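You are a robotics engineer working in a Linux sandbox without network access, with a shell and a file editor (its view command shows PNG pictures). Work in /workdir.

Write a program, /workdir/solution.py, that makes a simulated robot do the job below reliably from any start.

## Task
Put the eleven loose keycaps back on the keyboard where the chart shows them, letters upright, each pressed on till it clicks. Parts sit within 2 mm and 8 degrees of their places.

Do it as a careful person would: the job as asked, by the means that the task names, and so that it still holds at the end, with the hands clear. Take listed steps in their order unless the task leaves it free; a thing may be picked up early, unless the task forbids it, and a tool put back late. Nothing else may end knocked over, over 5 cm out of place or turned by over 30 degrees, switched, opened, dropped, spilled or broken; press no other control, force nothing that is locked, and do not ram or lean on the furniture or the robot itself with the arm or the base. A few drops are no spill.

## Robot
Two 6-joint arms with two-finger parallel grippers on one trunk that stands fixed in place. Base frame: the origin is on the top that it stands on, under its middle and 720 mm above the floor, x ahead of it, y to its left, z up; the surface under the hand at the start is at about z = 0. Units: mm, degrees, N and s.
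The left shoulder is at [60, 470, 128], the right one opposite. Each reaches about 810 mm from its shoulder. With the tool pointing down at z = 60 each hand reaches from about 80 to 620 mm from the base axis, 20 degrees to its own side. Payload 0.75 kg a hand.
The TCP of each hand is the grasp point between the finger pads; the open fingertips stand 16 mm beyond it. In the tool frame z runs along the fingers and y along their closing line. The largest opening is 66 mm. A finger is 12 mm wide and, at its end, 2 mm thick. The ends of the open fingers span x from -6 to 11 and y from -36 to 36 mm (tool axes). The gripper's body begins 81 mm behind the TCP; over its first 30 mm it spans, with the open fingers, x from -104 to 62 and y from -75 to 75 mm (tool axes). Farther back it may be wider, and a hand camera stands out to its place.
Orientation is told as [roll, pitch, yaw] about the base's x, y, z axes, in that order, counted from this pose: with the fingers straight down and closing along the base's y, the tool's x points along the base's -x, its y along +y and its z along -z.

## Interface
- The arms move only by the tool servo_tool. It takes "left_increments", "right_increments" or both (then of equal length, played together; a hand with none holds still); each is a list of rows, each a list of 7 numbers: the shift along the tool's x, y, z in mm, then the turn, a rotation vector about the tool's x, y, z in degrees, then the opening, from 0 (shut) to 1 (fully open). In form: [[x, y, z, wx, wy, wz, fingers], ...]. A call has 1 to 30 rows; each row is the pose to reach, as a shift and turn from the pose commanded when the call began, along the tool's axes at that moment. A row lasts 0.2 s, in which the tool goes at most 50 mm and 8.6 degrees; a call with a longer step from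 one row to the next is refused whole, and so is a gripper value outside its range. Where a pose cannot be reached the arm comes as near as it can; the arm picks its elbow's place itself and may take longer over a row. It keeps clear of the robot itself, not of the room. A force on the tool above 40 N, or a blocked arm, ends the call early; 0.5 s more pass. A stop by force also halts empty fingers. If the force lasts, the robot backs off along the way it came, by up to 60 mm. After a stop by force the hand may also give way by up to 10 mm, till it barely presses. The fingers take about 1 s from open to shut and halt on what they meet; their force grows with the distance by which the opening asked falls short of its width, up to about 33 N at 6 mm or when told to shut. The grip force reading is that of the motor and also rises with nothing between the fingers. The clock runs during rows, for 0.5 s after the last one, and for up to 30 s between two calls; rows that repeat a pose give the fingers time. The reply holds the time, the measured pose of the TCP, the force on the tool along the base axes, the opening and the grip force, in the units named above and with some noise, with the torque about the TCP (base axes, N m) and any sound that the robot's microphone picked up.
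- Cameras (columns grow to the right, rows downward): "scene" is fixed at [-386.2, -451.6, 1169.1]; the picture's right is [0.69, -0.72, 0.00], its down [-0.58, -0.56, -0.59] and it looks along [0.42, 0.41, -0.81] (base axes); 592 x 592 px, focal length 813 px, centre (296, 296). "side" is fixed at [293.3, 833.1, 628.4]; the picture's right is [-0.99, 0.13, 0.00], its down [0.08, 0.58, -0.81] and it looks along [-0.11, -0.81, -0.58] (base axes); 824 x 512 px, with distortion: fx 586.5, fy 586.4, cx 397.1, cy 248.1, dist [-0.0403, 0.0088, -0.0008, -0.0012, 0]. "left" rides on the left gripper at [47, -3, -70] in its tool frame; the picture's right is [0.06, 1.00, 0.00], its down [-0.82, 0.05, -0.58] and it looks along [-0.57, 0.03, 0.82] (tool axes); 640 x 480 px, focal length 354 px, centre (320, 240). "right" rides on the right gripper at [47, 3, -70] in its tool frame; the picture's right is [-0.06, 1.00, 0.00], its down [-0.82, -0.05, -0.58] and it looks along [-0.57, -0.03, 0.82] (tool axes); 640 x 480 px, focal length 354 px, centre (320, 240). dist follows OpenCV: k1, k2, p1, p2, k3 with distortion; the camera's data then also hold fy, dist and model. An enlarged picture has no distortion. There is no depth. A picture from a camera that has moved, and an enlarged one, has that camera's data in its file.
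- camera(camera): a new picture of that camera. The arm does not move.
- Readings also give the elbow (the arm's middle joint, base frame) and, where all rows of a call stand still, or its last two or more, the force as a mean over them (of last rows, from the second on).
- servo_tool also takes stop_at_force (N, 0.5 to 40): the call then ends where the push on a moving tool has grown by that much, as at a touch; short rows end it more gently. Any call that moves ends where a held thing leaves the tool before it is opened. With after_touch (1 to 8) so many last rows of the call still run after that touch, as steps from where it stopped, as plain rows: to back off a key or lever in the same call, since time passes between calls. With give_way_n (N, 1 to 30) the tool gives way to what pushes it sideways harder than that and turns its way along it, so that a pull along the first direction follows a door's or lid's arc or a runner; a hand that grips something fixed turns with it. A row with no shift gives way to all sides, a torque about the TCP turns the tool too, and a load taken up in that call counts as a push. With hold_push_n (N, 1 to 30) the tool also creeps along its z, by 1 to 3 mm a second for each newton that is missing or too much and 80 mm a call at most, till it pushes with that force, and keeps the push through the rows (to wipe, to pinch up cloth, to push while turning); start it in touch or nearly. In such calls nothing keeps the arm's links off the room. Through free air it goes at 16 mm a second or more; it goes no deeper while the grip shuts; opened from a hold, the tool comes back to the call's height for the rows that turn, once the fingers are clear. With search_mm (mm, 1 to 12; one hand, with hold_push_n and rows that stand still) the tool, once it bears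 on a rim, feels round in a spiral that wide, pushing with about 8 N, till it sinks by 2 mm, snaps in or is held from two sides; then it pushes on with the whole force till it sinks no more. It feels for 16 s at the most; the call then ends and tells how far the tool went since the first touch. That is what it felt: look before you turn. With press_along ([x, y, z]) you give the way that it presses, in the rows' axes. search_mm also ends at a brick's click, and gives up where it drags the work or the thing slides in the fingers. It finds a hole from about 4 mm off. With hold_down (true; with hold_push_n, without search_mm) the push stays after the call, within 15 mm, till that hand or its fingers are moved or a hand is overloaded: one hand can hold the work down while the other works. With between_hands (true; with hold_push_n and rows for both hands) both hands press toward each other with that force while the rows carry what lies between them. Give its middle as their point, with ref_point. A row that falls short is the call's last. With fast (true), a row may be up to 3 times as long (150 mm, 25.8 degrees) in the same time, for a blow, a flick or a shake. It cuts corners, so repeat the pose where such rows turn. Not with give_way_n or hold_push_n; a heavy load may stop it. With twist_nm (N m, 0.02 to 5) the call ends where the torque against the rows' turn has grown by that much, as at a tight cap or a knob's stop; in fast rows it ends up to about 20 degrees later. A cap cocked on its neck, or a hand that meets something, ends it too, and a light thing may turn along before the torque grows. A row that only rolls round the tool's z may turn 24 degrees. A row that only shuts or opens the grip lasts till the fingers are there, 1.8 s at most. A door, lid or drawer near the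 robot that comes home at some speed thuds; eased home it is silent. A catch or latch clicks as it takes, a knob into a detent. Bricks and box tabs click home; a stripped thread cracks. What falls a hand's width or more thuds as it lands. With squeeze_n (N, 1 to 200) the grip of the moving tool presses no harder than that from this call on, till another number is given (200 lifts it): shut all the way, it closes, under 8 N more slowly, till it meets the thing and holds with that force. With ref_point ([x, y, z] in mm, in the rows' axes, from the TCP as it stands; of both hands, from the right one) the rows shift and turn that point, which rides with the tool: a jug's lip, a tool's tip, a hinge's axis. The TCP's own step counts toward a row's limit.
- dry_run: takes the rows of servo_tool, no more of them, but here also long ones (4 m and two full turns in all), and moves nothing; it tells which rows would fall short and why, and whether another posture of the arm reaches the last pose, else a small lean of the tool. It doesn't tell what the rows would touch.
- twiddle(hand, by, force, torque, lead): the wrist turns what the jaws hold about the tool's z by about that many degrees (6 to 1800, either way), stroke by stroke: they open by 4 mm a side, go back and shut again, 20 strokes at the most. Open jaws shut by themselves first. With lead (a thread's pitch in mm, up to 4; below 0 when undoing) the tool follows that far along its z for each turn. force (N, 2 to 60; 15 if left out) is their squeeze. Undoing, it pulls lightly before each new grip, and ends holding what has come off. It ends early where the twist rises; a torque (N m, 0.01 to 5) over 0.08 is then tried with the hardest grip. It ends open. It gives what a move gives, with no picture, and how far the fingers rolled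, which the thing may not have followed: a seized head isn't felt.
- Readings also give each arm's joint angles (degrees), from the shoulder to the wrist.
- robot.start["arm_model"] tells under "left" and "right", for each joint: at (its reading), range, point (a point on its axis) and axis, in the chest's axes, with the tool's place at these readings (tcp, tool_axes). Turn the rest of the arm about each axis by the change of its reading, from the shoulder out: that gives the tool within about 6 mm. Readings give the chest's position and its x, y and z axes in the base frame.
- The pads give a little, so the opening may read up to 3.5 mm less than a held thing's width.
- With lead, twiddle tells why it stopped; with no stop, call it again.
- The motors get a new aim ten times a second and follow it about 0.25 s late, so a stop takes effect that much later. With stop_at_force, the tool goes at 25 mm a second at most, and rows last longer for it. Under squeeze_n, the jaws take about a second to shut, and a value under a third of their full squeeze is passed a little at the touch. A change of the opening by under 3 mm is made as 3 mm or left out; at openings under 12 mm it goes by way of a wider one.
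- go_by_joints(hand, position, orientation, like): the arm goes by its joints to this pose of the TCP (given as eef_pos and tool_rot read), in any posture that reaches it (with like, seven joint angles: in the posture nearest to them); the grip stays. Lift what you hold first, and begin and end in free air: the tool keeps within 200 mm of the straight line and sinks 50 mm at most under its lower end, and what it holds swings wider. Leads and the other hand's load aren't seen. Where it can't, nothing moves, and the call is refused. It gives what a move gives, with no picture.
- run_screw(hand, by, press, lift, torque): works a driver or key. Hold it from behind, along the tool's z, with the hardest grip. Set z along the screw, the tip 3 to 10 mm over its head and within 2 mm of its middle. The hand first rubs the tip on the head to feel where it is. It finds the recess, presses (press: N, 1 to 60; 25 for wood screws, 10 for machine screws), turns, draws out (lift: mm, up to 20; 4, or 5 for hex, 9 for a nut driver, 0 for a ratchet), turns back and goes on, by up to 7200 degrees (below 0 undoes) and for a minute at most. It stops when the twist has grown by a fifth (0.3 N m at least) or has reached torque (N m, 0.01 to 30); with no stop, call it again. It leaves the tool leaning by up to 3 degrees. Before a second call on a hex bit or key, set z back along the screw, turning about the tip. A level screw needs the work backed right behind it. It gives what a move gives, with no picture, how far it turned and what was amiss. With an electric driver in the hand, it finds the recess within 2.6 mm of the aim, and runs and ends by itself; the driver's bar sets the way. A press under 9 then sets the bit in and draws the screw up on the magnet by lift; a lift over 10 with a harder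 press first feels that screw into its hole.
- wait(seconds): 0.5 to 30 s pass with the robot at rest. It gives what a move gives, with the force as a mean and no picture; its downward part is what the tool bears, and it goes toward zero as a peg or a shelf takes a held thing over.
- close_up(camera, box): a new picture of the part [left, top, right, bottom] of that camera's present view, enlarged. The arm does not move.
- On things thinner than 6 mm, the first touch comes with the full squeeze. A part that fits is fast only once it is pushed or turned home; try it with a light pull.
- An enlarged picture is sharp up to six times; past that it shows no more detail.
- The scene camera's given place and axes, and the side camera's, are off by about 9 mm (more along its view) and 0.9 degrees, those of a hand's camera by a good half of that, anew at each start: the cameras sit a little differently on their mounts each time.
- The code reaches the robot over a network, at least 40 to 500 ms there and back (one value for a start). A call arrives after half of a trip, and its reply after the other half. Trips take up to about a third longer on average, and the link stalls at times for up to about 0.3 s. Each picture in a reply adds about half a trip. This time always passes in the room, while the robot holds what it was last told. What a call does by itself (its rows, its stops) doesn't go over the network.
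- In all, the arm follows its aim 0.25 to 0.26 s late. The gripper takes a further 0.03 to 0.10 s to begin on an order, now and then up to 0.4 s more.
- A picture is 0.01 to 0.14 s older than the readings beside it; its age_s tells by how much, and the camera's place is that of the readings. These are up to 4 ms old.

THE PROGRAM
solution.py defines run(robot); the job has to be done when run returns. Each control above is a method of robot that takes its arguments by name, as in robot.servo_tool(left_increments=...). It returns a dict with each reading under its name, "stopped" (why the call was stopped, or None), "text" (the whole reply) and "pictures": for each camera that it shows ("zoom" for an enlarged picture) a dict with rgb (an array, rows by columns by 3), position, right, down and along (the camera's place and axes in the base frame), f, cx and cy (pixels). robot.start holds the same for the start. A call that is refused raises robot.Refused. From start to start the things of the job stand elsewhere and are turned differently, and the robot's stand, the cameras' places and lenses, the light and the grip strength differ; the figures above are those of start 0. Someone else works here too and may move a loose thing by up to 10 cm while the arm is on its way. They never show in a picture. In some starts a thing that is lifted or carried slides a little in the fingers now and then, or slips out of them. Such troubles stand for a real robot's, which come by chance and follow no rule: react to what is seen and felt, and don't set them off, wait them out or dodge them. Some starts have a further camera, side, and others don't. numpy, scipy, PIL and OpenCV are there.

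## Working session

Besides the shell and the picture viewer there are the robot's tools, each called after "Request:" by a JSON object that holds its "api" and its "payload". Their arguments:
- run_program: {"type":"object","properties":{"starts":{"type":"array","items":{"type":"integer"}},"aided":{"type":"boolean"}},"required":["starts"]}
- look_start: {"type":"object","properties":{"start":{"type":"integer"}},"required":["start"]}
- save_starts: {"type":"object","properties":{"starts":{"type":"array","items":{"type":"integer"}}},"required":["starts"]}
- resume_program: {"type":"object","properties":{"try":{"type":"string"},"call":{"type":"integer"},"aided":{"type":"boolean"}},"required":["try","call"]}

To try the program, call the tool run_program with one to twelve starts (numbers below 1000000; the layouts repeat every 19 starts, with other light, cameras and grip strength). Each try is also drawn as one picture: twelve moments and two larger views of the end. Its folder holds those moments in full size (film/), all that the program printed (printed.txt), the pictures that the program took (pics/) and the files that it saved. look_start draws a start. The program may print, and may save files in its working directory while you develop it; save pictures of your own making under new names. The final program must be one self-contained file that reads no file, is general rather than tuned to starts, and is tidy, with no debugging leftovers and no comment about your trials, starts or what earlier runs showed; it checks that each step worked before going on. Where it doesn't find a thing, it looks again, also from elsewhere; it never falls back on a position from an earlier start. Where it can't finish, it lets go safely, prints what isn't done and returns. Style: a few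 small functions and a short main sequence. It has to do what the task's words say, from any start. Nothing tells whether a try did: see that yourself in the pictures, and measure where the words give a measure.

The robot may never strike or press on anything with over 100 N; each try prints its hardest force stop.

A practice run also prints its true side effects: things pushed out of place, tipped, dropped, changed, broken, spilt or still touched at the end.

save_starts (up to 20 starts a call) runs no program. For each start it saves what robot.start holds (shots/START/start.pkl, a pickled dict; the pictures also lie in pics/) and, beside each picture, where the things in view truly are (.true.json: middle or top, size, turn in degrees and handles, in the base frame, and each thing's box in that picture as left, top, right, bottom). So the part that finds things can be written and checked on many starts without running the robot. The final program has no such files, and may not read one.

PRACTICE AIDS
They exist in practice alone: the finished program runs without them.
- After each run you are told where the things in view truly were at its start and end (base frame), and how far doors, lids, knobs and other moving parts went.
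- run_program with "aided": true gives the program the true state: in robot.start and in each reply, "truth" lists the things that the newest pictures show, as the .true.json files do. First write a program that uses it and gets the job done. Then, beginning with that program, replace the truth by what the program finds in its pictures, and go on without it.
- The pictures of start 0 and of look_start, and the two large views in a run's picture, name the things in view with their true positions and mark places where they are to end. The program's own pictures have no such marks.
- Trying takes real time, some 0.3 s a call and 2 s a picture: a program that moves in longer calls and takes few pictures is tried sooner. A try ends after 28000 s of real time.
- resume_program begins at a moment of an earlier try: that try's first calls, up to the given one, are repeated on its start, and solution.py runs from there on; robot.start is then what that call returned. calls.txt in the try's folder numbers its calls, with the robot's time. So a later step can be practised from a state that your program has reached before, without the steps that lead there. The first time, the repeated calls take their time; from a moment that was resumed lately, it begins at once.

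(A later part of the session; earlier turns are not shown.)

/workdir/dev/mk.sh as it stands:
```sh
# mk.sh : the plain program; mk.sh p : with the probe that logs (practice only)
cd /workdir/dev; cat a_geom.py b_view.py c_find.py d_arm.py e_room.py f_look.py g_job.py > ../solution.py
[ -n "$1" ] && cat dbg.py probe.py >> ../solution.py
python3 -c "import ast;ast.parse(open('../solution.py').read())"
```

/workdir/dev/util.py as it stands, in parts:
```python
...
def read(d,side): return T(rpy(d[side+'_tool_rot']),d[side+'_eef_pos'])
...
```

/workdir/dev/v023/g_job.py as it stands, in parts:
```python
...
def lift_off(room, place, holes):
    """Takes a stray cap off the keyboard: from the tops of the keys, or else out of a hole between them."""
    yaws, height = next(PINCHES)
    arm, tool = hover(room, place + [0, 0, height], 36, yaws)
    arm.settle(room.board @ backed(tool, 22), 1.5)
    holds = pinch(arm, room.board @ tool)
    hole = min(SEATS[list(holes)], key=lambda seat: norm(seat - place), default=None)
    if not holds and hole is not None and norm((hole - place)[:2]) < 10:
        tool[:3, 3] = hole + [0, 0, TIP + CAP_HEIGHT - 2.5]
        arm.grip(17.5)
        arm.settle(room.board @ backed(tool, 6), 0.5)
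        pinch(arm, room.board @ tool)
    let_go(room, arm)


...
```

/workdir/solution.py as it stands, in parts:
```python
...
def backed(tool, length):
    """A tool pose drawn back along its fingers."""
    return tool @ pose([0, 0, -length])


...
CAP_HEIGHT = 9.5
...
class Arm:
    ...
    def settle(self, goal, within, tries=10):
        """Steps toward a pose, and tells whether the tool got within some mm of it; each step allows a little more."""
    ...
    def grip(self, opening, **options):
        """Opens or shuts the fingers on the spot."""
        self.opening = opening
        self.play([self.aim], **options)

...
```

Request:
{"api": "run_program", "payload": {"starts": [136,145], "aided": true}}

```text
start 136: the program ran to its end; ended at 335 s after 167 calls; force stops 0; side effects: kb key q is still touched; picture: runs/024_start136/film.png
truly, at the start (base frame, mm): keycap middle [143.0, -260.0, 5.0], turned -60.0 degrees; keycap middle [414.0, 338.0, 5.0], turned 53.0 degrees; keycap middle [224.0, 257.0, 5.0], turned 93.0 degrees; keycap middle [292.0, -159.0, 5.0], turned -138.0 degrees; keycap middle [255.0, -200.0, 5.0], turned 33.0 degrees; keycap middle [350.0, 253.0, 5.0], turned 41.0 degrees; keycap middle [201.0, -252.0, 5.0], turned -13.0 degrees; keycap middle [60.0, 214.0, 5.0], turned 154.0 degrees; keycap middle [144.0, 136.0, 5.0], turned 15.0 degrees; keycap middle [398.0, -203.0, 5.0], turned -132.0 degrees; keycap middle [124.0, -81.0, 5.0], turned 78.0 degrees; layout chart middle [488.0, 83.0, 89.0], turned -88.0 degrees; keyboard middle [242.0, 40.0, 16.0], turned -90.0 degrees
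truly, at the end (base frame, mm): keycap middle [324.0, 105.0, 15.0], turned -90.0 degrees; keycap middle [414.0, 338.0, 5.0], turned 53.0 degrees; keycap middle [224.0, 257.0, 5.0], turned 93.0 degrees; keycap middle [292.0, -159.0, 5.0], turned -138.0 degrees; keycap middle [323.0, -201.0, 5.0], turned 37.0 degrees; keycap middle [350.0, 253.0, 5.0], turned 41.0 degrees; keycap middle [201.0, -252.0, 5.0], turned -13.0 degrees; keycap middle [60.0, 214.0, 5.0], turned 154.0 degrees; keycap middle [144.0, 136.0, 5.0], turned 15.0 degrees; keycap middle [398.0, -203.0, 5.0], turned -132.0 degrees; keycap middle [124.0, -81.0, 5.0], turned 78.0 degrees; keyboard middle [242.0, 40.0, 16.0], turned -90.0 degrees; layout chart middle [488.0, 83.0, 89.0], turned -88.0 degrees
FAILED

start 145: the program ran to its end; ended at 1181 s after 749 calls; force stops 0; side effects: kb key q is still touched; picture: runs/024_start145/film.png
truly, at the start (base frame, mm): keycap middle [82.0, -273.0, 5.0], turned 82.0 degrees; keycap middle [520.0, 186.0, 5.0], turned -173.0 degrees; keycap middle [317.0, 326.0, 5.0], turned -131.0 degrees; keycap middle [384.0, -264.0, 5.0], turned -98.0 degrees; keycap middle [424.0, -394.0, 5.0], turned -76.0 degrees; keycap middle [404.0, 211.0, 5.0], turned 154.0 degrees; keycap middle [299.0, -391.0, 5.0], turned 27.0 degrees; keycap middle [166.0, 154.0, 5.0], turned 132.0 degrees; keycap middle [125.0, 0.0, 5.0], turned 43.0 degrees; keycap middle [356.0, -417.0, 5.0], turned 83.0 degrees; keycap middle [247.0, -135.0, 5.0], turned -78.0 degrees; keyboard middle [342.0, -60.0, 16.0], turned -90.0 degrees; layout chart middle [486.0, -63.0, 89.0], turned -89.0 degrees
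truly, at the end (base frame, mm): keycap middle [246.0, 3.0, 11.0], turned -90.0 degrees; keycap middle [520.0, 186.0, 5.0], turned -173.0 degrees; keycap middle [317.0, 326.0, 5.0], turned -131.0 degrees; keycap middle [384.0, -264.0, 5.0], turned -98.0 degrees; keycap middle [424.0, -394.0, 5.0], turned -76.0 degrees; keycap middle [404.0, 211.0, 5.0], turned 154.0 degrees; keycap middle [299.0, -391.0, 5.0], turned 27.0 degrees; keycap middle [166.0, 154.0, 5.0], turned 132.0 degrees; keycap middle [125.0, 0.0, 5.0], turned 43.0 degrees; keycap middle [356.0, -417.0, 5.0], turned 83.0 degrees; keycap middle [247.0, -135.0, 5.0], turned -78.0 degrees; keyboard middle [340.0, -62.0, 16.0], turned -89.0 degrees; layout chart middle [486.0, -63.0, 89.0], turned -89.0 degrees
FAILED
```

```bash
cd /workdir/dev; grep -h '^HOLE' ../runs/024_*/out.txt | cut -c1-130; tail -8 ../runs/024_start136/out.txt | cut -c1-150; grep -c . ../runs/024_start145/out.txt
```

```text
HOLE (2.5, 17.5, 8) [-1.52 -1.89 -2.97] [0.2 -1.6 13.8] [-1.63 -0.91 -1.39] 12.3 0.0 0 127
HOLE (2.5, 17.5, 8) [-0.21 -0.06 -2.78] [-2.2 4. 16.9] [1.02 -1.29 2.6 ] 15.4 15.4 0 145
HOLE (2.5, 17.5, 8) [-0.64 -0.49 -0.47] [-1.2 -3. 1.7] [-0.24 -0.1 0.03] 13.7 0.0 0 127
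HOLE (2.5, 17.5, 8) [-0.28 0.6 -1.35] [-3.2 -6. 1.4] [2.28 3.3 -2.41] 5.2 0.0 0 150
HOLE (2.5, 17.5, 8) [-1. -0.22 -0.91] [1.3 0.2 1.1] [-2.09 -0.24 -0.49] 15.5 0.0 0 169
HOLE (2.5, 17.5, 8) [-0.91 -0.5 -0.07] [5.1 4. 0.4] [6.36 5.6 -4.57] 0.0 0.0 0 194
HOLE (2.5, 17.5, 8) [-0.57 -0.6 -0.42] [1.2 1.6 1.7] [-0.57 -0.3 1.08] 14.1 14.1 0 212
HOLE (3.7, 17.0, 8) [0.32 0.21 -0.79] [0.2 0.3 -2.6] [0.22 0. -1.58] 13.7 13.7 0 270
HOLE (3.7, 17.0, 20) [0.07 -0.67 -3.53] [-0.1 0.2 13.3] [-0.35 -0.27 -1.62] 13.3 0.0 0 317
HOLE (3.7, 17.0, 20) [-0.26 0.32 -1.03] [1.3 1.4 1.5] [-0.55 0.03 -0.72] 13.3 13.3 0 333
HOLE (2.5, 17.5, 20) [0.67 0.17 0.85] [-1.5 -1.1 0.6] [0.77 -0.03 1.15] 14.1 14.1 0 418
HOLE (2.5, 17.5, 8) [0.68 0.2 -0.1 ] [0.3 1.8 1.7] [0.3 -0.3 1.59] 14.4 14.4 0 468
HOLE (3.7, 17.0, 8) [-0.2 0.21 -0.36] [-0.2 2.5 1.5] [-0.3 0.41 -0.14] 14.4 14.4 0 537
HOLE (3.7, 17.0, 20) [0.19 0.27 -1.52] [-0.3 -2.1 0.9] [-0.22 0.57 -1.2 ] 13.3 13.3 0 596
HOLE (2.5, 17.5, 20) [-0.42 -0.88 -0.84] [0.5 0.9 1.5] [-0.33 -0.59 -0.34] 13.3 0.0 0 654
HOLE (2.5, 17.5, 20) [0.21 0.15 0.22] [2.3 5.2 3.1] [0.2 0.26 0.41] 16.6 16.6 0 672
HOLE (2.5, 17.5, 8) [-0.14 1.43 -2.49] [2. 4.2 14.1] [0.08 -0.24 1.55] 14.4 14.4 0 728
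HOLE (2.5, 17.5, 8) [-0.21 -0.06 -2.78] [-2.2 4. 16.9] [1.02 -1.29 2.6 ] 15.4 15.4 0 145
spots 11 11 622 153
cap Q [320.31 99.62 0.61 -89.39] [1. 0.54] 155
take left 90
down 3 [-0.29 0.77 0.99] [0.6 0.5 0.7]
pinch 17.5
held [-0.11 0.51 2.2 0.06] 17.5
~~~~~~~^^^^^^ File "solution.py", line 1270, in fit_caps advance(room, room.spots.pop(0), attempt > 2) ~~~~~~~^^^^^^^^^^^^^^^^^^^^^^^^^^^^^^^^^^^^^^ F
227
```

```bash
cd /workdir/dev; python3 - <<'E'
s=open('g_job.py').read()
s=s.replace('''TIP + CAP_HEIGHT - 2.5]
        arm.grip(17.5)
        arm.settle(room.board @ backed(tool, 6), 0.5)''','''TIP + CAP_HEIGHT - 3.7]
        arm.grip(17)
        arm.settle(room.board @ backed(tool, 8), 0.5)''')
open('g_job.py','w').write(s)
E
diff v023/g_job.py g_job.py; sh mk.sh; wc ../solution.py; awk 'length>120' ../solution.py; python3 -m pyflakes ../solution.py 2>&1 | head; grep -n 'open(\|pickle\|truth\|print(' ../solution.py; grep -n '#' ../solution.py | grep -v -- '-----' | cut -c1-150
```

```text
219,221c219,221
<         tool[:3, 3] = hole + [0, 0, TIP + CAP_HEIGHT - 2.5]
<         arm.grip(17.5)
<         arm.settle(room.board @ backed(tool, 6), 0.5)
---
>         tool[:3, 3] = hole + [0, 0, TIP + CAP_HEIGHT - 3.7]
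>         arm.grip(17)
>         arm.settle(room.board @ backed(tool, 8), 0.5)
 1300  8041 61454 ../solution.py
python3.13: No module named pyflakes
1286:        print(f"{len(room.wanted)} bare switches were found, not {CAPS}.")
1289:        print(f"Not done: key {column} of row {row:.0f}", "has no cap." if key in room.bare else "did not click.")
1298:        print(f"Not done: no cap was fitted, because {trouble}.")
100:# A cap's frame is in the middle of its rim, with y toward the top of its letter.
104:# A cap that has tipped lies on a wall, with its top toward x, or on its top.
107:# The places of the digit and letter keys, in key widths from the middle of the keyboard.
110:# The keyboard's frame is level with the rims of its caps; the chart's frame is on its face.
117:# The outline of a finger as the hand's camera sees it, in the tool frame with the jaws shut.
308:# A grid of keys in a picture: its pose, the keys with a letter and their glyphs, those with a bare slider,
309:# and whether no other way of laying the grid fits nearly as well.
445:# A cap in a picture: a level frame, its shape in that frame and, if it is upright, its letter's middle, size and glyph.
530:PLAY = np.array([0, 1.2, 0.2, 0, 0.15, 0])  # how far each joint's aim moves back before friction lets it follow
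531:LEAST_BEND = 20  # of the wrist; near straight, two of its joints turn about the same axis
532:STIFFNESS = 5500  # N mm per degree
534:# How far off may be: each joint's zero, the arm's foot, and the middle of the fingertips from the TCP.
718:# The hand behind its fingers, in the tool frame: rail, bracket, camera and wrist.
721:# The corners of the elbow, in the upper arm's frame.
724:SAG = 12  # how far a moving hand may hang below its aim
734:        # Till more of the table is seen, a wall may stand close ahead; one may stand beside the right arm's foot.
736:        # The letters that the chart shows, by key.
738:        # The keys that lacked a cap at first, those that still do, and those that were pressed without a click.
740:        # Places on the table where a cap seems to lie, and such that are passed over for now.
742:        # A pose of the right hand that shows the whole keyboard, in the keyboard's frame, and what it showed at first.
843:# Places to look at, lane by lane, that cover the table.
989:# Poses of the tool in a cap's frame: straight down with the fingertips low on its walls, and any that will hold.
993:# These lean toward the top of a tipped cap, so that the hand can roll it over to the other side.
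1140:# How the fingers feel for a stray cap, one way after the other: their turns, and their height over the keys.
```

Request:
{"api": "run_program", "payload": {"starts": [200,201,202,203,204,205,206,207,208,209,210,211]}}

```text
start 200: the program ran to its end; ended at 810 s after 523 calls; force stops 0; side effects: none; picture: runs/025_start200/film.png
truly, at the start (base frame, mm): keycap middle [221.0, -166.0, 5.0], turned 69.0 degrees; keycap middle [511.0, 301.0, 5.0], turned -153.0 degrees; keycap middle [294.0, 420.0, 5.0], turned -98.0 degrees; keycap middle [338.0, -31.0, 5.0], turned -147.0 degrees; keycap middle [320.0, -199.0, 5.0], turned -1.0 degrees; keycap middle [330.0, 190.0, 5.0], turned -80.0 degrees; keycap middle [254.0, -332.0, 5.0], turned -48.0 degrees; keycap middle [14.0, 259.0, 5.0], turned -84.0 degrees; keycap middle [143.0, 129.0, 5.0], turned 175.0 degrees; keycap middle [175.0, -181.0, 5.0], turned 140.0 degrees; keycap middle [248.0, -211.0, 5.0], turned -96.0 degrees; layout chart middle [472.0, 23.0, 89.0], turned -84.0 degrees; keyboard middle [242.0, 40.0, 16.0], turned -90.0 degrees
truly, at the end (base frame, mm): keycap middle [261.0, 145.0, 27.0], turned -90.0 degrees; keycap middle [261.0, 107.0, 27.0], turned -90.0 degrees; keycap middle [261.0, 88.0, 27.0], turned -88.0 degrees; keycap middle [261.0, 50.0, 27.0], turned -93.0 degrees; keycap middle [261.0, -27.0, 27.0], turned -90.0 degrees; keycap middle [242.0, 140.0, 27.0], turned -84.0 degrees; keycap middle [242.0, 83.0, 27.0], turned -88.0 degrees; keycap middle [242.0, 64.0, 27.0], turned -90.0 degrees; keycap middle [242.0, 7.0, 27.0], turned -90.0 degrees; keycap middle [223.0, 92.0, 27.0], turned -90.0 degrees; keycap middle [223.0, 54.0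, 27.0], turned -90.0 degrees; keyboard middle [242.0, 40.0, 16.0], turned -90.0 degrees; layout chart middle [472.0, 23.0, 89.0], turned -84.0 degrees

start 201: the program ran to its end; ended at 761 s after 557 calls; force stops 0; side effects: none; picture: runs/025_start201/film.png
truly, at the start (base frame, mm): keycap middle [318.0, -196.0, 5.0], turned 2.0 degrees; keycap middle [473.0, 261.0, 5.0], turned -111.0 degrees; keycap middle [229.0, 281.0, 5.0], turned 134.0 degrees; keycap middle [234.0, -146.0, 5.0], turned 171.0 degrees; keycap middle [217.0, -392.0, 5.0], turned 49.0 degrees; keycap middle [356.0, 168.0, 5.0], turned -136.0 degrees; keycap middle [343.0, -140.0, 5.0], turned 6.0 degrees; keycap middle [40.0, 214.0, 5.0], turned 111.0 degrees; keycap middle [160.0, 156.0, 5.0], turned 111.0 degrees; keycap middle [289.0, -160.0, 5.0], turned 18.0 degrees; keycap middle [113.0, -230.0, 5.0], turned 34.0 degrees; keyboard middle [242.0, 40.0, 16.0], turned -90.0 degrees; layout chart middle [495.0, -6.0, 89.0], turned -82.0 degrees
truly, at the end (base frame, mm): keycap middle [261.0, 145.0, 27.0], turned -90.0 degrees; keycap middle [261.0, 107.0, 27.0], turned -90.0 degrees; keycap middle [261.0, 88.0, 27.0], turned -90.0 degrees; keycap middle [261.0, 50.0, 27.0], turned -90.0 degrees; keycap middle [261.0, -27.0, 27.0], turned -95.0 degrees; keycap middle [242.0, 140.0, 27.0], turned -90.0 degrees; keycap middle [242.0, 83.0, 27.0], turned -89.0 degrees; keycap middle [242.0, 64.0, 27.0], turned -90.0 degrees; keycap middle [242.0, 7.0, 27.0], turned -90.0 degrees; keycap middle [223.0, 92.0, 27.0], turned -91.0 degrees; keycap middle [223.0, 54.0, 27.0], turned -89.0 degrees; keyboard middle [242.0, 40.0, 16.0], turned -90.0 degrees

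start 202: the program ran to its end; ended at 1278 s after 790 calls; force stops 0; side effects: none; picture: runs/025_start202/film.png
truly, at the start (base frame, mm): keycap middle [82.0, -273.0, 5.0], turned 82.0 degrees; keycap middle [520.0, 186.0, 5.0], turned -173.0 degrees; keycap middle [317.0, 326.0, 5.0], turned -131.0 degrees; keycap middle [384.0, -264.0, 5.0], turned -98.0 degrees; keycap middle [424.0, -394.0, 5.0], turned -76.0 degrees; keycap middle [404.0, 211.0, 5.0], turned 154.0 degrees; keycap middle [299.0, -391.0, 5.0], turned 27.0 degrees; keycap middle [166.0, 154.0, 5.0], turned 132.0 degrees; keycap middle [125.0, 0.0, 5.0], turned 43.0 degrees; keycap middle [356.0, -417.0, 5.0], turned 83.0 degrees; keycap middle [247.0, -135.0, 5.0], turned -78.0 degrees; keyboard middle [342.0, -60.0, 16.0], turned -90.0 degrees; layout chart middle [486.0, -63.0, 89.0], turned -89.0 degrees
truly, at the end (base frame, mm): keycap middle [361.0, 45.0, 27.0], turned -90.0 degrees; keycap middle [361.0, 7.0, 27.0], turned -90.0 degrees; keycap middle [361.0, -12.0, 27.0], turned -91.0 degrees; keycap middle [361.0, -50.0, 27.0], turned -90.0 degrees; keycap middle [361.0, -127.0, 27.0], turned -90.0 degrees; keycap middle [342.0, 40.0, 27.0], turned -91.0 degrees; keycap middle [342.0, -17.0, 27.0], turned -90.0 degrees; keycap middle [342.0, -36.0, 27.0], turned -90.0 degrees; keycap middle [342.0, -93.0, 27.0], turned -90.0 degrees; keycap middle [323.0, -7.0, 27.0], turned -91.0 degrees; keycap middle [323.0, -46.0, 27.0], turned -90.0 degrees; keyboard middle [342.0, -60.0, 16.0], turned -90.0 degrees; layout chart middle [486.0, -63.0, 89.0], turned -89.0 degrees

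start 203: the program ran to its end; ended at 848 s after 602 calls; force stops 0; side effects: none; picture: runs/025_start203/film.png
truly, at the start (base frame, mm): keycap middle [237.0, -296.0, 5.0], turned -154.0 degrees; keycap middle [264.0, 340.0, 5.0], turned 156.0 degrees; keycap middle [130.0, 341.0, 5.0], turned -34.0 degrees; keycap middle [374.0, -202.0, 5.0], turned 29.0 degrees; keycap middle [244.0, -453.0, 5.0], turned -84.0 degrees; keycap middle [158.0, 169.0, 5.0], turned 82.0 degrees; keycap middle [162.0, -288.0, 5.0], turned 0.0 degrees; keycap middle [207.0, 349.0, 5.0], turned -177.0 degrees; keycap middle [90.0, 189.0, 5.0], turned 143.0 degrees; keycap middle [359.0, -271.0, 5.0], turned -32.0 degrees; keycap middle [116.0, -270.0, 5.0], turned 94.0 degrees; layout chart middle [450.0, 83.0, 89.0], turned -89.0 degrees
truly, at the end (base frame, mm): keycap middle [261.0, 95.0, 27.0], turned -90.0 degrees; keycap middle [261.0, 57.0, 27.0], turned -90.0 degrees; keycap middle [261.0, 38.0, 27.0], turned -90.0 degrees; keycap middle [261.0, 0.0, 27.0], turned -90.0 degrees; keycap middle [261.0, -77.0, 27.0], turned -93.0 degrees; keycap middle [242.0, 90.0, 27.0], turned -91.0 degrees; keycap middle [242.0, 33.0, 27.0], turned -90.0 degrees; keycap middle [242.0, 14.0, 27.0], turned -91.0 degrees; keycap middle [242.0, -43.0, 27.0], turned -96.0 degrees; keycap middle [223.0, 42.0, 27.0], turned -90.0 degrees; keycap middle [223.0, 4.0, 27.0], turned -89.0 degrees; layout chart middle [450.0, 83.0, 89.0], turned -89.0 degrees; keyboard middle [242.0, -10.0, 16.0], turned -90.0 degrees

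start 204: the program ran to its end; ended at 923 s after 572 calls; force stops 0; side effects: none; picture: runs/025_start204/film.png
truly, at the start (base frame, mm): keycap middle [175.0, -98.0, 5.0], turned 160.0 degrees; keycap middle [397.0, 314.0, 5.0], turned -14.0 degrees; keycap middle [247.0, 256.0, 5.0], turned -45.0 degrees; keycap middle [363.0, -181.0, 5.0], turned 121.0 degrees; keycap middle [313.0, -318.0, 5.0], turned -105.0 degrees; keycap middle [470.0, 333.0, 5.0], turned -129.0 degrees; keycap middle [271.0, -233.0, 5.0], turned -65.0 degrees; keycap middle [307.0, 364.0, 5.0], turned 165.0 degrees; keycap middle [204.0, 137.0, 5.0], turned -178.0 degrees; keycap middle [408.0, -244.0, 5.0], turned -100.0 degrees; keycap middle [245.0, -15.0, 5.0], turned -60.0 degrees; keyboard middle [342.0, 40.0, 16.0], turned -90.0 degrees; layout chart middle [545.0, -21.0, 89.0], turned -91.0 degrees
truly, at the end (base frame, mm): keycap middle [361.0, 145.0, 27.0], turned -91.0 degrees; keycap middle [361.0, 107.0, 27.0], turned -87.0 degrees; keycap middle [361.0, 88.0, 27.0], turned -89.0 degrees; keycap middle [361.0, 50.0, 27.0], turned -90.0 degrees; keycap middle [361.0, -27.0, 27.0], turned -90.0 degrees; keycap middle [342.0, 140.0, 27.0], turned -91.0 degrees; keycap middle [342.0, 83.0, 27.0], turned -90.0 degrees; keycap middle [342.0, 64.0, 27.0], turned -90.0 degrees; keycap middle [342.0, 7.0, 27.0], turned -92.0 degrees; keycap middle [323.0, 92.0, 27.0], turned -90.0 degrees; keycap middle [323.0, 54.0, 27.0], turned -91.0 degrees; keyboard middle [342.0, 40.0, 16.0], turned -90.0 degrees

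start 205: the program ran to its end; ended at 695 s after 530 calls; force stops 0; side effects: none; picture: runs/025_start205/film.png
truly, at the start (base frame, mm): keycap middle [61.0, -132.0, 5.0], turned -142.0 degrees; keycap middle [267.0, 375.0, 5.0], turned 134.0 degrees; keycap middle [227.0, 283.0, 5.0], turned -146.0 degrees; keycap middle [261.0, -169.0, 5.0], turned 116.0 degrees; keycap middle [218.0, -380.0, 5.0], turned -149.0 degrees; keycap middle [345.0, 311.0, 5.0], turned 168.0 degrees; keycap middle [87.0, -201.0, 5.0], turned 168.0 degrees; keycap middle [37.0, 209.0, 5.0], turned -120.0 degrees; keycap middle [134.0, 230.0, 5.0], turned -39.0 degrees; keycap middle [193.0, -242.0, 5.0], turned -121.0 degrees; keycap middle [151.0, -89.0, 5.0], turned 122.0 degrees; layout chart middle [429.0, 46.0, 89.0], turned -93.0 degrees; keyboard middle [242.0, 40.0, 16.0], turned -90.0 degrees
truly, at the end (base frame, mm): keycap middle [261.0, 145.0, 27.0], turned -90.0 degrees; keycap middle [261.0, 107.0, 27.0], turned -89.0 degrees; keycap middle [261.0, 88.0, 27.0], turned -96.0 degrees; keycap middle [261.0, 50.0, 27.0], turned -89.0 degrees; keycap middle [261.0, -27.0, 27.0], turned -90.0 degrees; keycap middle [242.0, 140.0, 27.0], turned -90.0 degrees; keycap middle [242.0, 83.0, 27.0], turned -87.0 degrees; keycap middle [242.0, 64.0, 27.0], turned -90.0 degrees; keycap middle [242.0, 7.0, 27.0], turned -90.0 degrees; keycap middle [223.0, 92.0, 27.0], turned -89.0 degrees; keycap middle [223.0, 54.0, 27.0], turned -90.0 degrees; layout chart middle [429.0, 46.0, 89.0], turned -93.0 degrees; keyboard middle [242.0, 40.0, 16.0], turned -90.0 degrees

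start 206: the program ran to its end; ended at 856 s after 655 calls; force stops 0; side effects: none; picture: runs/025_start206/film.png
truly, at the start (base frame, mm): keycap middle [119.0, -81.0, 5.0], turned -68.0 degrees; keycap middle [337.0, 478.0, 5.0], turned 70.0 degrees; keycap middle [212.0, 260.0, 5.0], turned 31.0 degrees; keycap middle [293.0, -177.0, 5.0], turned -67.0 degrees; keycap middle [627.0, -278.0, 5.0], turned -37.0 degrees; keycap middle [429.0, 364.0, 5.0], turned -106.0 degrees; keycap middle [386.0, -257.0, 5.0], turned -73.0 degrees; keycap middle [368.0, 252.0, 5.0], turned -154.0 degrees; keycap middle [196.0, 207.0, 5.0], turned -165.0 degrees; keycap middle [414.0, -160.0, 5.0], turned -89.0 degrees; keycap middle [119.0, -36.0, 5.0], turned -117.0 degrees; keyboard middle [342.0, 40.0, 16.0], turned -90.0 degrees; layout chart middle [575.0, 5.0, 89.0], turned -95.0 degrees
truly, at the end (base frame, mm): keycap middle [361.0, 145.0, 27.0], turned -90.0 degrees; keycap middle [361.0, 107.0, 27.0], turned -90.0 degrees; keycap middle [361.0, 88.0, 27.0], turned -90.0 degrees; keycap middle [361.0, 50.0, 27.0], turned -90.0 degrees; keycap middle [361.0, -27.0, 27.0], turned -90.0 degrees; keycap middle [342.0, 140.0, 27.0], turned -89.0 degrees; keycap middle [342.0, 83.0, 27.0], turned -88.0 degrees; keycap middle [342.0, 64.0, 27.0], turned -94.0 degrees; keycap middle [342.0, 7.0, 27.0], turned -90.0 degrees; keycap middle [323.0, 92.0, 27.0], turned -90.0 degrees; keycap middle [323.0, 54.0, 27.0], turned -96.0 degrees; keyboard middle [342.0, 40.0, 16.0], turned -90.0 degrees

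start 207: the program ran to its end; ended at 948 s after 677 calls; force stops 0; side effects: none; picture: runs/025_start207/film.png
truly, at the start (base frame, mm): keycap middle [334.0, -211.0, 5.0], turned -56.0 degrees; keycap middle [447.0, 362.0, 5.0], turned 111.0 degrees; keycap middle [157.0, 320.0, 5.0], turned 44.0 degrees; keycap middle [341.0, -158.0, 5.0], turned -70.0 degrees; keycap middle [341.0, -401.0, 5.0], turned 4.0 degrees; keycap middle [457.0, 168.0, 5.0], turned -43.0 degrees; keycap middle [437.0, -183.0, 5.0], turned 35.0 degrees; keycap middle [425.0, 265.0, 5.0], turned 102.0 degrees; keycap middle [257.0, 201.0, 5.0], turned 99.0 degrees; keycap middle [427.0, -290.0, 5.0], turned -176.0 degrees; keycap middle [174.0, -74.0, 5.0], turned 22.0 degrees; keyboard middle [342.0, 40.0, 16.0], turned -90.0 degrees; layout chart middle [576.0, 72.0, 89.0], turned -86.0 degrees
truly, at the end (base frame, mm): keycap middle [361.0, 145.0, 27.0], turned -91.0 degrees; keycap middle [361.0, 107.0, 27.0], turned -89.0 degrees; keycap middle [361.0, 88.0, 27.0], turned -95.0 degrees; keycap middle [361.0, 50.0, 27.0], turned -90.0 degrees; keycap middle [361.0, -27.0, 27.0], turned -91.0 degrees; keycap middle [342.0, 140.0, 27.0], turned -91.0 degrees; keycap middle [342.0, 83.0, 27.0], turned -89.0 degrees; keycap middle [342.0, 64.0, 27.0], turned -90.0 degrees; keycap middle [342.0, 7.0, 27.0], turned -90.0 degrees; keycap middle [323.0, 92.0, 27.0], turned -92.0 degrees; keycap middle [323.0, 54.0, 27.0], turned -91.0 degrees; keyboard middle [342.0, 40.0, 16.0], turned -90.0 degrees

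start 208: the program ran to its end; ended at 892 s after 645 calls; force stops 0; side effects: none; picture: runs/025_start208/film.png
truly, at the start (base frame, mm): keycap middle [404.0, -212.0, 5.0], turned 153.0 degrees; keycap middle [411.0, 316.0, 5.0], turned 31.0 degrees; keycap middle [230.0, 381.0, 5.0], turned -105.0 degrees; keycap middle [446.0, 95.0, 5.0], turned 2.0 degrees; keycap middle [433.0, -321.0, 5.0], turned -115.0 degrees; keycap middle [416.0, 263.0, 5.0], turned -47.0 degrees; keycap middle [297.0, -304.0, 5.0], turned -136.0 degrees; keycap middle [165.0, 342.0, 5.0], turned -50.0 degrees; keycap middle [133.0, 120.0, 5.0], turned 111.0 degrees; keycap middle [477.0, -252.0, 5.0], turned 105.0 degrees; keycap middle [213.0, -68.0, 5.0], turned 30.0 degrees; keyboard middle [342.0, 40.0, 16.0], turned -90.0 degrees; layout chart middle [568.0, 41.0, 89.0], turned -96.0 degrees
truly, at the end (base frame, mm): keycap middle [361.0, 145.0, 27.0], turned -90.0 degrees; keycap middle [361.0, 107.0, 27.0], turned -86.0 degrees; keycap middle [361.0, 88.0, 27.0], turned -90.0 degrees; keycap middle [361.0, 50.0, 27.0], turned -90.0 degrees; keycap middle [361.0, -27.0, 27.0], turned -90.0 degrees; keycap middle [342.0, 140.0, 27.0], turned -89.0 degrees; keycap middle [342.0, 83.0, 27.0], turned -90.0 degrees; keycap middle [342.0, 64.0, 27.0], turned -90.0 degrees; keycap middle [342.0, 7.0, 27.0], turned -89.0 degrees; keycap middle [323.0, 93.0, 27.0], turned -89.0 degrees; keycap middle [323.0, 54.0, 27.0], turned -90.0 degrees; keyboard middle [342.0, 40.0, 16.0], turned -90.0 degrees

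start 209: the program ran to its end; ended at 891 s after 661 calls; force stops 0; side effects: none; picture: runs/025_start209/film.png
truly, at the start (base frame, mm): keycap middle [238.0, -261.0, 5.0], turned -15.0 degrees; keycap middle [533.0, 345.0, 5.0], turned 143.0 degrees; keycap middle [215.0, 353.0, 5.0], turned -26.0 degrees; keycap middle [338.0, -146.0, 5.0], turned -107.0 degrees; keycap middle [432.0, -283.0, 5.0], turned -132.0 degrees; keycap middle [391.0, 332.0, 5.0], turned -7.0 degrees; keycap middle [291.0, -240.0, 5.0], turned -65.0 degrees; keycap middle [226.0, 142.0, 5.0], turned 149.0 degrees; keycap middle [137.0, 195.0, 5.0], turned -28.0 degrees; keycap middle [348.0, -260.0, 5.0], turned 89.0 degrees; keycap middle [179.0, -144.0, 5.0], turned 128.0 degrees; keyboard middle [342.0, 40.0, 16.0], turned -90.0 degrees; layout chart middle [512.0, 49.0, 89.0], turned -98.0 degrees
truly, at the end (base frame, mm): keycap middle [361.0, 145.0, 27.0], turned -90.0 degrees; keycap middle [361.0, 107.0, 27.0], turned -92.0 degrees; keycap middle [361.0, 88.0, 27.0], turned -90.0 degrees; keycap middle [361.0, 50.0, 27.0], turned -90.0 degrees; keycap middle [361.0, -27.0, 27.0], turned -90.0 degrees; keycap middle [342.0, 140.0, 27.0], turned -93.0 degrees; keycap middle [342.0, 83.0, 27.0], turned -90.0 degrees; keycap middle [342.0, 64.0, 27.0], turned -90.0 degrees; keycap middle [342.0, 7.0, 27.0], turned -85.0 degrees; keycap middle [323.0, 93.0, 27.0], turned -94.0 degrees; keycap middle [323.0, 54.0, 27.0], turned -90.0 degrees; keyboard middle [342.0, 40.0, 16.0], turned -90.0 degrees; layout chart middle [512.0, 49.0, 89.0], turned -98.0 degrees

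start 210: the program ran to its end; ended at 755 s after 554 calls; force stops 0; side effects: none; picture: runs/025_start210/film.png
truly, at the start (base frame, mm): keycap middle [175.0, -102.0, 5.0], turned -60.0 degrees; keycap middle [282.0, 419.0, 5.0], turned 142.0 degrees; keycap middle [413.0, 371.0, 5.0], turned 9.0 degrees; keycap middle [348.0, -186.0, 5.0], turned -42.0 degrees; keycap middle [494.0, -303.0, 5.0], turned -4.0 degrees; keycap middle [441.0, 249.0, 5.0], turned 11.0 degrees; keycap middle [322.0, -258.0, 5.0], turned -75.0 degrees; keycap middle [217.0, 257.0, 5.0], turned 73.0 degrees; keycap middle [209.0, 52.0, 5.0], turned 176.0 degrees; keycap middle [410.0, -152.0, 5.0], turned -66.0 degrees; keycap middle [141.0, 12.0, 5.0], turned 68.0 degrees; keyboard middle [342.0, 40.0, 16.0], turned -90.0 degrees; layout chart middle [567.0, -17.0, 89.0], turned -95.0 degrees
truly, at the end (base frame, mm): keycap middle [361.0, 145.0, 27.0], turned -87.0 degrees; keycap middle [361.0, 107.0, 27.0], turned -90.0 degrees; keycap middle [361.0, 88.0, 27.0], turned -90.0 degrees; keycap middle [361.0, 50.0, 27.0], turned -91.0 degrees; keycap middle [361.0, -27.0, 27.0], turned -90.0 degrees; keycap middle [342.0, 140.0, 27.0], turned -90.0 degrees; keycap middle [342.0, 83.0, 27.0], turned -90.0 degrees; keycap middle [342.0, 64.0, 27.0], turned -90.0 degrees; keycap middle [342.0, 7.0, 27.0], turned -90.0 degrees; keycap middle [323.0, 92.0, 27.0], turned -90.0 degrees; keycap middle [323.0, 54.0, 27.0], turned -91.0 degrees; keyboard middle [342.0, 40.0, 16.0], turned -90.0 degrees

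start 211: the program ran to its end; ended at 974 s after 644 calls; force stops 0; side effects: none; picture: runs/025_start211/film.png
truly, at the start (base frame, mm): keycap middle [103.0, -123.0, 5.0], turned 139.0 degrees; keycap middle [329.0, 444.0, 5.0], turned 33.0 degrees; keycap middle [366.0, 290.0, 5.0], turned 178.0 degrees; keycap middle [355.0, -220.0, 5.0], turned 102.0 degrees; keycap middle [505.0, -345.0, 5.0], turned -178.0 degrees; keycap middle [436.0, 259.0, 5.0], turned 149.0 degrees; keycap middle [337.0, -307.0, 5.0], turned -49.0 degrees; keycap middle [389.0, 357.0, 5.0], turned 47.0 degrees; keycap middle [230.0, 242.0, 5.0], turned -15.0 degrees; keycap middle [317.0, -247.0, 5.0], turned 170.0 degrees; keycap middle [320.0, -181.0, 5.0], turned 122.0 degrees; keyboard middle [342.0, 40.0, 16.0], turned -90.0 degrees; layout chart middle [555.0, -12.0, 89.0], turned -96.0 degrees
truly, at the end (base frame, mm): keycap middle [361.0, 145.0, 27.0], turned -91.0 degrees; keycap middle [361.0, 107.0, 27.0], turned -90.0 degrees; keycap middle [361.0, 88.0, 27.0], turned -91.0 degrees; keycap middle [361.0, 50.0, 27.0], turned -90.0 degrees; keycap middle [361.0, -27.0, 27.0], turned -89.0 degrees; keycap middle [342.0, 140.0, 27.0], turned -91.0 degrees; keycap middle [342.0, 83.0, 27.0], turned -91.0 degrees; keycap middle [342.0, 64.0, 27.0], turned -92.0 degrees; keycap middle [342.0, 7.0, 27.0], turned -92.0 degrees; keycap middle [323.0, 93.0, 27.0], turned -91.0 degrees; keycap middle [323.0, 54.0, 27.0], turned -90.0 degrees; keyboard middle [342.0, 40.0, 16.0], turned -90.0 degrees
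```

```bash
cd /workdir; ls runs | tail -15; ls runs/025_start211; head -c 1500 runs/025_start211/calls.txt; for d in runs/025_start*; do echo $d $(grep -ci "left the tool\|thud\|slip" $d/calls.txt) $(wc -l < $d/printed.txt); done; wc -l solution.py; grep -n "open(\|truth\|imwrite\|pickle" solution.py
```

```text
023_start145
024_start136
024_start145
025_start200
025_start201
025_start202
025_start203
025_start204
025_start205
025_start206
025_start207
025_start208
025_start209
025_start210
025_start211
calls.txt
film
film.png
pics
printed.txt
solution.py
1 2.6 s servo_tool
2 5.6 s servo_tool
3 5.9 s camera
4 9.2 s servo_tool
5 9.4 s camera
6 13.3 s servo_tool
7 13.6 s camera
8 16.8 s servo_tool
9 17.1 s camera
10 19.4 s servo_tool
11 19.7 s camera
12 22.0 s servo_tool
13 22.2 s camera
14 25.1 s servo_tool
15 25.4 s camera
16 30.7 s servo_tool
17 31.0 s camera
18 37.5 s servo_tool
19 37.8 s camera
20 45.6 s servo_tool
21 47.1 s servo_tool
22 47.4 s camera
23 53.9 s servo_tool
24 55.1 s servo_tool
25 55.4 s camera
26 60.0 s servo_tool
27 60.2 s camera
28 63.6 s servo_tool
29 63.9 s camera
30 67.5 s servo_tool
31 67.8 s camera
32 73.8 s servo_tool
33 74.0 s camera
34 81.2 s servo_tool
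35 81.5 s camera
36 90.3 s servo_tool
37 91.8 s servo_tool
38 92.1 s camera
39 99.5 s servo_tool
40 102.9 s servo_tool
41 103.2 s camera
42 104.3 s close_up
43 109.0 s servo_tool
44 112.8 s servo_tool
45 113.1 s camera
46 115.4 s servo_tool
47 116.4 s servo_tool
48 116.7 s close_up
49 117.3 s close_up
50 120.8 s servo_tool
51 121.0 s camera
52 123.3 s servo_tool
53 123.6 s camera
54 125.6 s servo_tool
55 125.9 s camera
56 128.0 s servo_tool
57 128.3 s camera
58 130.2 s servo_tool
59 130.4 s camera
60 133.1 s servo_tool
61 136.4 s servo_tool
62 136.8 s camera
63 138.8 s servo_tool
64 139.1 s camera
65 141.1 s servo_tool
66 141.5 s camera
67 143.5 s servo_tool
68 143.8 s camera
69 145.6 s servo_tool
70 145.8 s camera
71 148.8 s servo_tool
72 149.1 s camera
73 150.9 s servo_tool
74 151.2 s camera
75 153.3 s servo_tool
76 153.6 s camera
77 155.4 s servruns/025_start200 0 0
runs/025_start201 0 0
runs/025_start202 0 0
runs/025_start203 0 0
runs/025_start204 0 0
runs/025_start205 0 0
runs/025_start206 0 0
runs/025_start207 0 0
runs/025_start208 0 0
runs/025_start209 0 0
runs/025_start210 0 0
runs/025_start211 0 0
1300 solution.py
```

View /workdir/runs/025_start211/film.png

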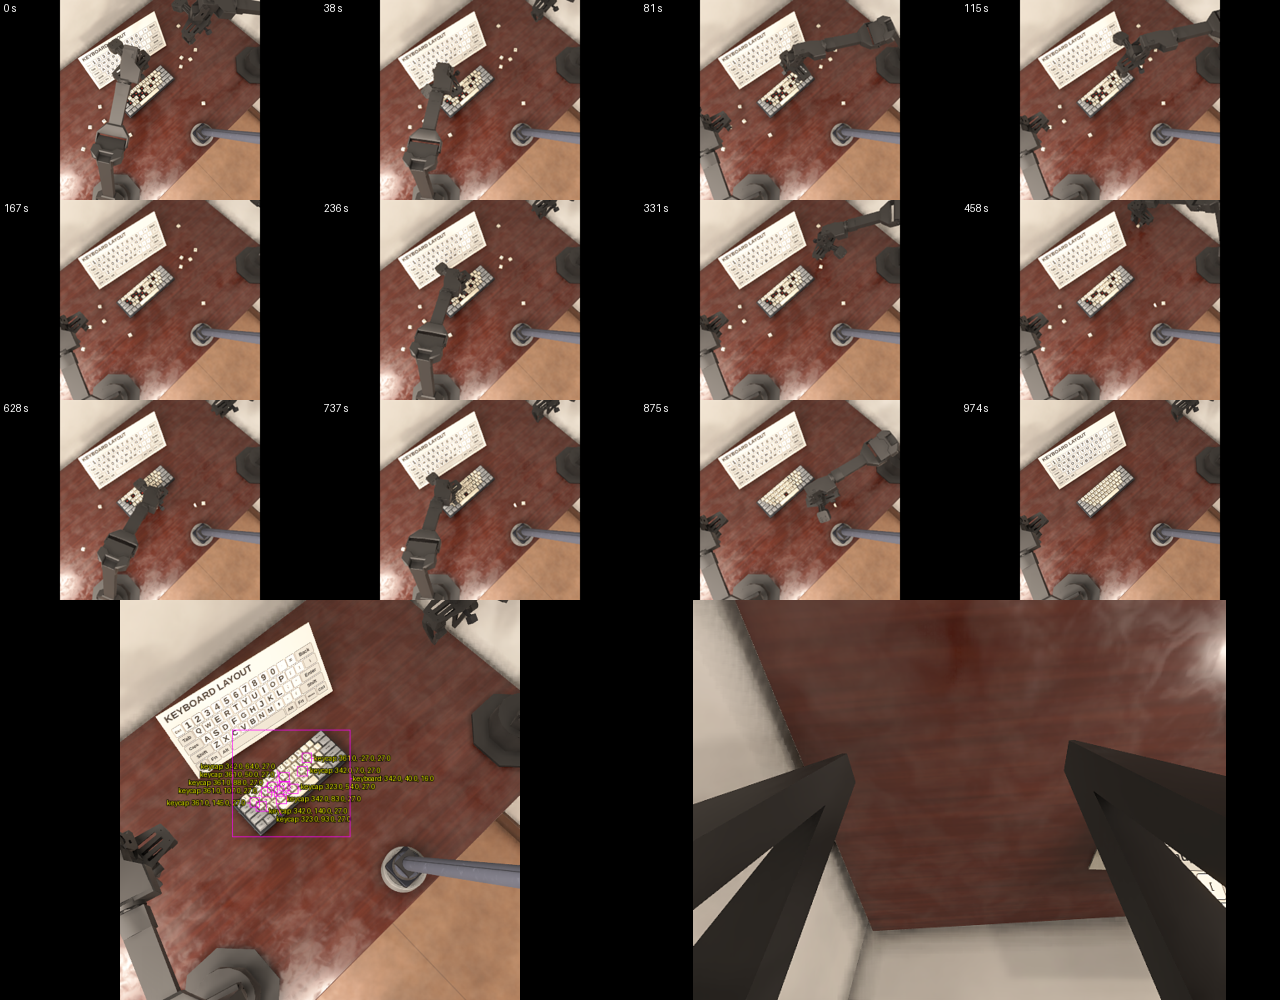

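```bash
cd /workdir; for d in runs/025_start*; do cmp -s solution.py $d/solution.py && s=same || s=DIFF; echo $d $s calls=$(wc -l < $d/calls.txt) end=$(tail -1 $d/calls.txt); done; echo; for d in runs/022_start* runs/023_start*; do echo $d calls=$(wc -l < $d/calls.txt) $(ls $d | tr '\n' ' '); done; echo; ls runs/025_start211/pics | head -8; cat $(ls runs/025_start211/pics/*.json | sed -n 5p) | head -c 700; echo; sed -n 1,30p solution.py; tail -60 solution.py
```

```text
runs/025_start200 same calls=523 end=523 810.1 s servo_tool
runs/025_start201 same calls=557 end=557 760.8 s servo_tool
runs/025_start202 same calls=790 end=790 1277.6 s servo_tool
runs/025_start203 same calls=602 end=602 847.6 s servo_tool
runs/025_start204 same calls=572 end=572 922.7 s servo_tool
runs/025_start205 same calls=530 end=530 695.4 s servo_tool
runs/025_start206 same calls=655 end=655 856.0 s servo_tool
runs/025_start207 same calls=677 end=677 947.5 s servo_tool
runs/025_start208 same calls=645 end=645 891.6 s servo_tool
runs/025_start209 same calls=661 end=661 890.8 s servo_tool
runs/025_start210 same calls=554 end=554 754.9 s servo_tool
runs/025_start211 same calls=644 end=644 973.5 s servo_tool

runs/022_start118 calls=484 calls.txt film film.png log.pkl out.txt pics printed.txt solution.py state.pkl
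runs/022_start120 calls=539 calls.txt film film.png log.pkl out.txt pics printed.txt solution.py state.pkl
runs/022_start122 calls=497 calls.txt film film.png log.pkl out.txt pics printed.txt solution.py state.pkl
runs/022_start126 calls=752 calls.txt film film.png log.pkl out.txt pics printed.txt solution.py state.pkl
runs/022_start127 calls=537 calls.txt film film.png log.pkl out.txt pics printed.txt solution.py state.pkl
runs/022_start129 calls=616 calls.txt film film.png log.pkl out.txt pics printed.txt solution.py state.pkl
runs/022_start130 calls=570 calls.txt film film.png log.pkl out.txt pics printed.txt solution.py state.pkl
runs/022_start131 calls=679 calls.txt film film.png log.pkl out.txt pics printed.txt solution.py state.pkl
runs/023_start133 calls=629 calls.txt film film.png log.pkl out.txt pics printed.txt solution.py state.pkl
runs/023_start134 calls=809 calls.txt film film.png log.pkl out.txt pics printed.txt solution.py state.pkl
runs/023_start135 calls=541 calls.txt film film.png log.pkl out.txt pics printed.txt solution.py state.pkl
runs/023_start136 calls=455 calls.txt film film.png log.pkl out.txt pics printed.txt solution.py state.pkl
runs/023_start137 calls=510 calls.txt film film.png log.pkl out.txt pics printed.txt solution.py state.pkl
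runs/023_start138 calls=897 calls.txt film film.png log.pkl out.txt pics printed.txt solution.py state.pkl
runs/023_start140 calls=577 calls.txt film film.png log.pkl out.txt pics printed.txt solution.py state.pkl
runs/023_start141 calls=718 calls.txt film film.png log.pkl out.txt pics printed.txt solution.py state.pkl
runs/023_start142 calls=549 calls.txt film film.png log.pkl out.txt pics printed.txt solution.py state.pkl
runs/023_start143 calls=606 calls.txt film film.png log.pkl out.txt pics printed.txt solution.py state.pkl
runs/023_start144 calls=505 calls.txt film film.png log.pkl out.txt pics printed.txt solution.py state.pkl
runs/023_start145 calls=518 calls.txt film film.png log.pkl out.txt pics printed.txt solution.py state.pkl

000_left.json
000_left.png
000_right.json
000_right.png
000_scene.json
000_scene.png
000_side.json
000_side.png
{"position": [266.8, 397.4, 305.3], "right": [-0.0617, 0.9981, -0.0111], "down": [0.8239, 0.0572, 0.5639], "along": [0.5634, 0.0257, -0.8258], "f": 354.5, "cx": 320.0, "cy": 240.0, "age_s": 0.019}
"""Puts loose keycaps back on a keyboard, where the chart behind it shows their letters.

The hands' cameras find the keyboard, which also serves to calibrate the arms, then the chart and the caps.
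Each cap is read, taken by its walls, let down on its stem and pressed till it clicks. A cap that no hand can take
straight to its key is first laid down elsewhere, and one that has tipped is rolled upright.
Units are mm, degrees and N; a pose is a 4 x 4 matrix.
"""
from collections import namedtuple
from contextlib import suppress
from itertools import cycle, islice, product
from random import sample

import cv2
import numpy as np
from numpy.linalg import inv, norm
from scipy.ndimage import map_coordinates
from scipy.optimize import least_squares
from scipy.spatial.transform import Rotation


class Trouble(Exception):
    """A step did not work."""


# ---------------------------------------------------------------- poses

def pose(shift=(0, 0, 0), turn=(0, 0, 0)):
    """A pose from a shift and a rotation vector."""
    m = np.eye(4)
    m[:3, :3] = cv2.Rodrigues(np.radians(np.array(turn, float)))[0]
    way = key is not None and not afresh and next(direct_ways(room, cap.pose, key), None)
    if way:
        arm, grasp = way
        room.bare.add(key)
        set_on_stem(room, arm, see_held(arm, take(room, arm, cap, grasp), grasp), key)
        press_home(room, arm, key, heading(arm.tool))
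    elif way := cap and plan_relay(room, cap, key, afresh):
        arm, grasp, rest, tool = way
        take(room, arm, cap, grasp)
        set_down(room, arm, rest, tool)
    else:
        room.skipped.append(spot)


def fit_caps(room):
    """Fits cap after cap; after a step that failed, it checks the keyboard and looks round from there."""
    mishap, attempt, yaws = None, 0, [0, 90, -90, 45]
    for _ in range(MOST_STEPS):
        try:
            if mishap is not None or not (room.spots and room.bare):
                let_go(room, room.working[0])
                check_keyboard(room)
                survey(room, mishap, yaws[0])
            if not room.spots and mishap is None:
                yaws, room.skipped = yaws[1:], []
            if not room.bare or not yaws:
                return
            if room.spots:
                attempt += 1
                advance(room, room.spots.pop(0), attempt > 2)
            mishap, attempt = None, 0
        except Trouble:
            mishap, room.skipped = room.working[0].tool[:3, 3] * [1, 1, 0], []


def clear_hands(room):
    """Lays down what a hand may still hold, and takes both hands away."""
    for action, arm in product((let_go, Room.park), room.arms):
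        with suppress(Trouble):
            action(room, arm)


def report(room):
    """Prints what is not done."""
    if len(room.wanted) != CAPS:
        print(f"{len(room.wanted)} bare switches were found, not {CAPS}.")
    for key in sorted(room.bare | room.silent):
        row, column = 3 - GRID[key, 1], np.sum(GRID[:key + 1, 1] == GRID[key, 1])
        print(f"Not done: key {column} of row {row:.0f}", "has no cap." if key in room.bare else "did not click.")


def run(robot):
    room = Room(robot)
    try:
        prepare(room)
        fit_caps(room)
    except Trouble as trouble:
        print(f"Not done: no cap was fitted, because {trouble}.")
    clear_hands(room)
    report(room)
```

```bash
cd /workdir; cat runs/02[23]_start*/out.txt | grep -i "trouble\|slip\|left the\|thud\|lost" | sed 's/[-0-9.]\+/#/g' | cut -c1-140 | sort | uniq -c | sort -rn | head -20; echo; for d in runs/02[23]_start*; do echo $d $(grep -ci "trouble" $d/out.txt) $(grep -ci "slip\|left the" $d/out.txt); done
```

```text
     17 TROUBLE stopped in row # (left hand): the held thing left the tool; the commanded pose is now the measured one # [# # #] #
      5 TROUBLE stopped in row # (right hand): the held thing left the tool; the commanded pose is now the measured one # [# # #] #
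      5 TROUBLE a cap is not where it was # [# # #] #
      5 TROUBLE a cap does not sit well in the fingers # [# # #] #
      3 TROUBLE a cap has turned in the fingers # [# # #] #
      2 TROUBLE a cap does not sit on its stem # [# # #] #

runs/022_start118 0 0
runs/022_start120 3 2
runs/022_start122 0 0
runs/022_start126 6 4
runs/022_start127 0 0
runs/022_start129 3 1
runs/022_start130 0 0
runs/022_start131 2 0
runs/023_start133 2 2
runs/023_start134 6 3
runs/023_start135 0 0
runs/023_start136 0 0
runs/023_start137 1 0
runs/023_start138 5 5
runs/023_start140 1 1
runs/023_start141 1 1
runs/023_start142 2 1
runs/023_start143 2 1
runs/023_start144 3 1
runs/023_start145 0 0
```

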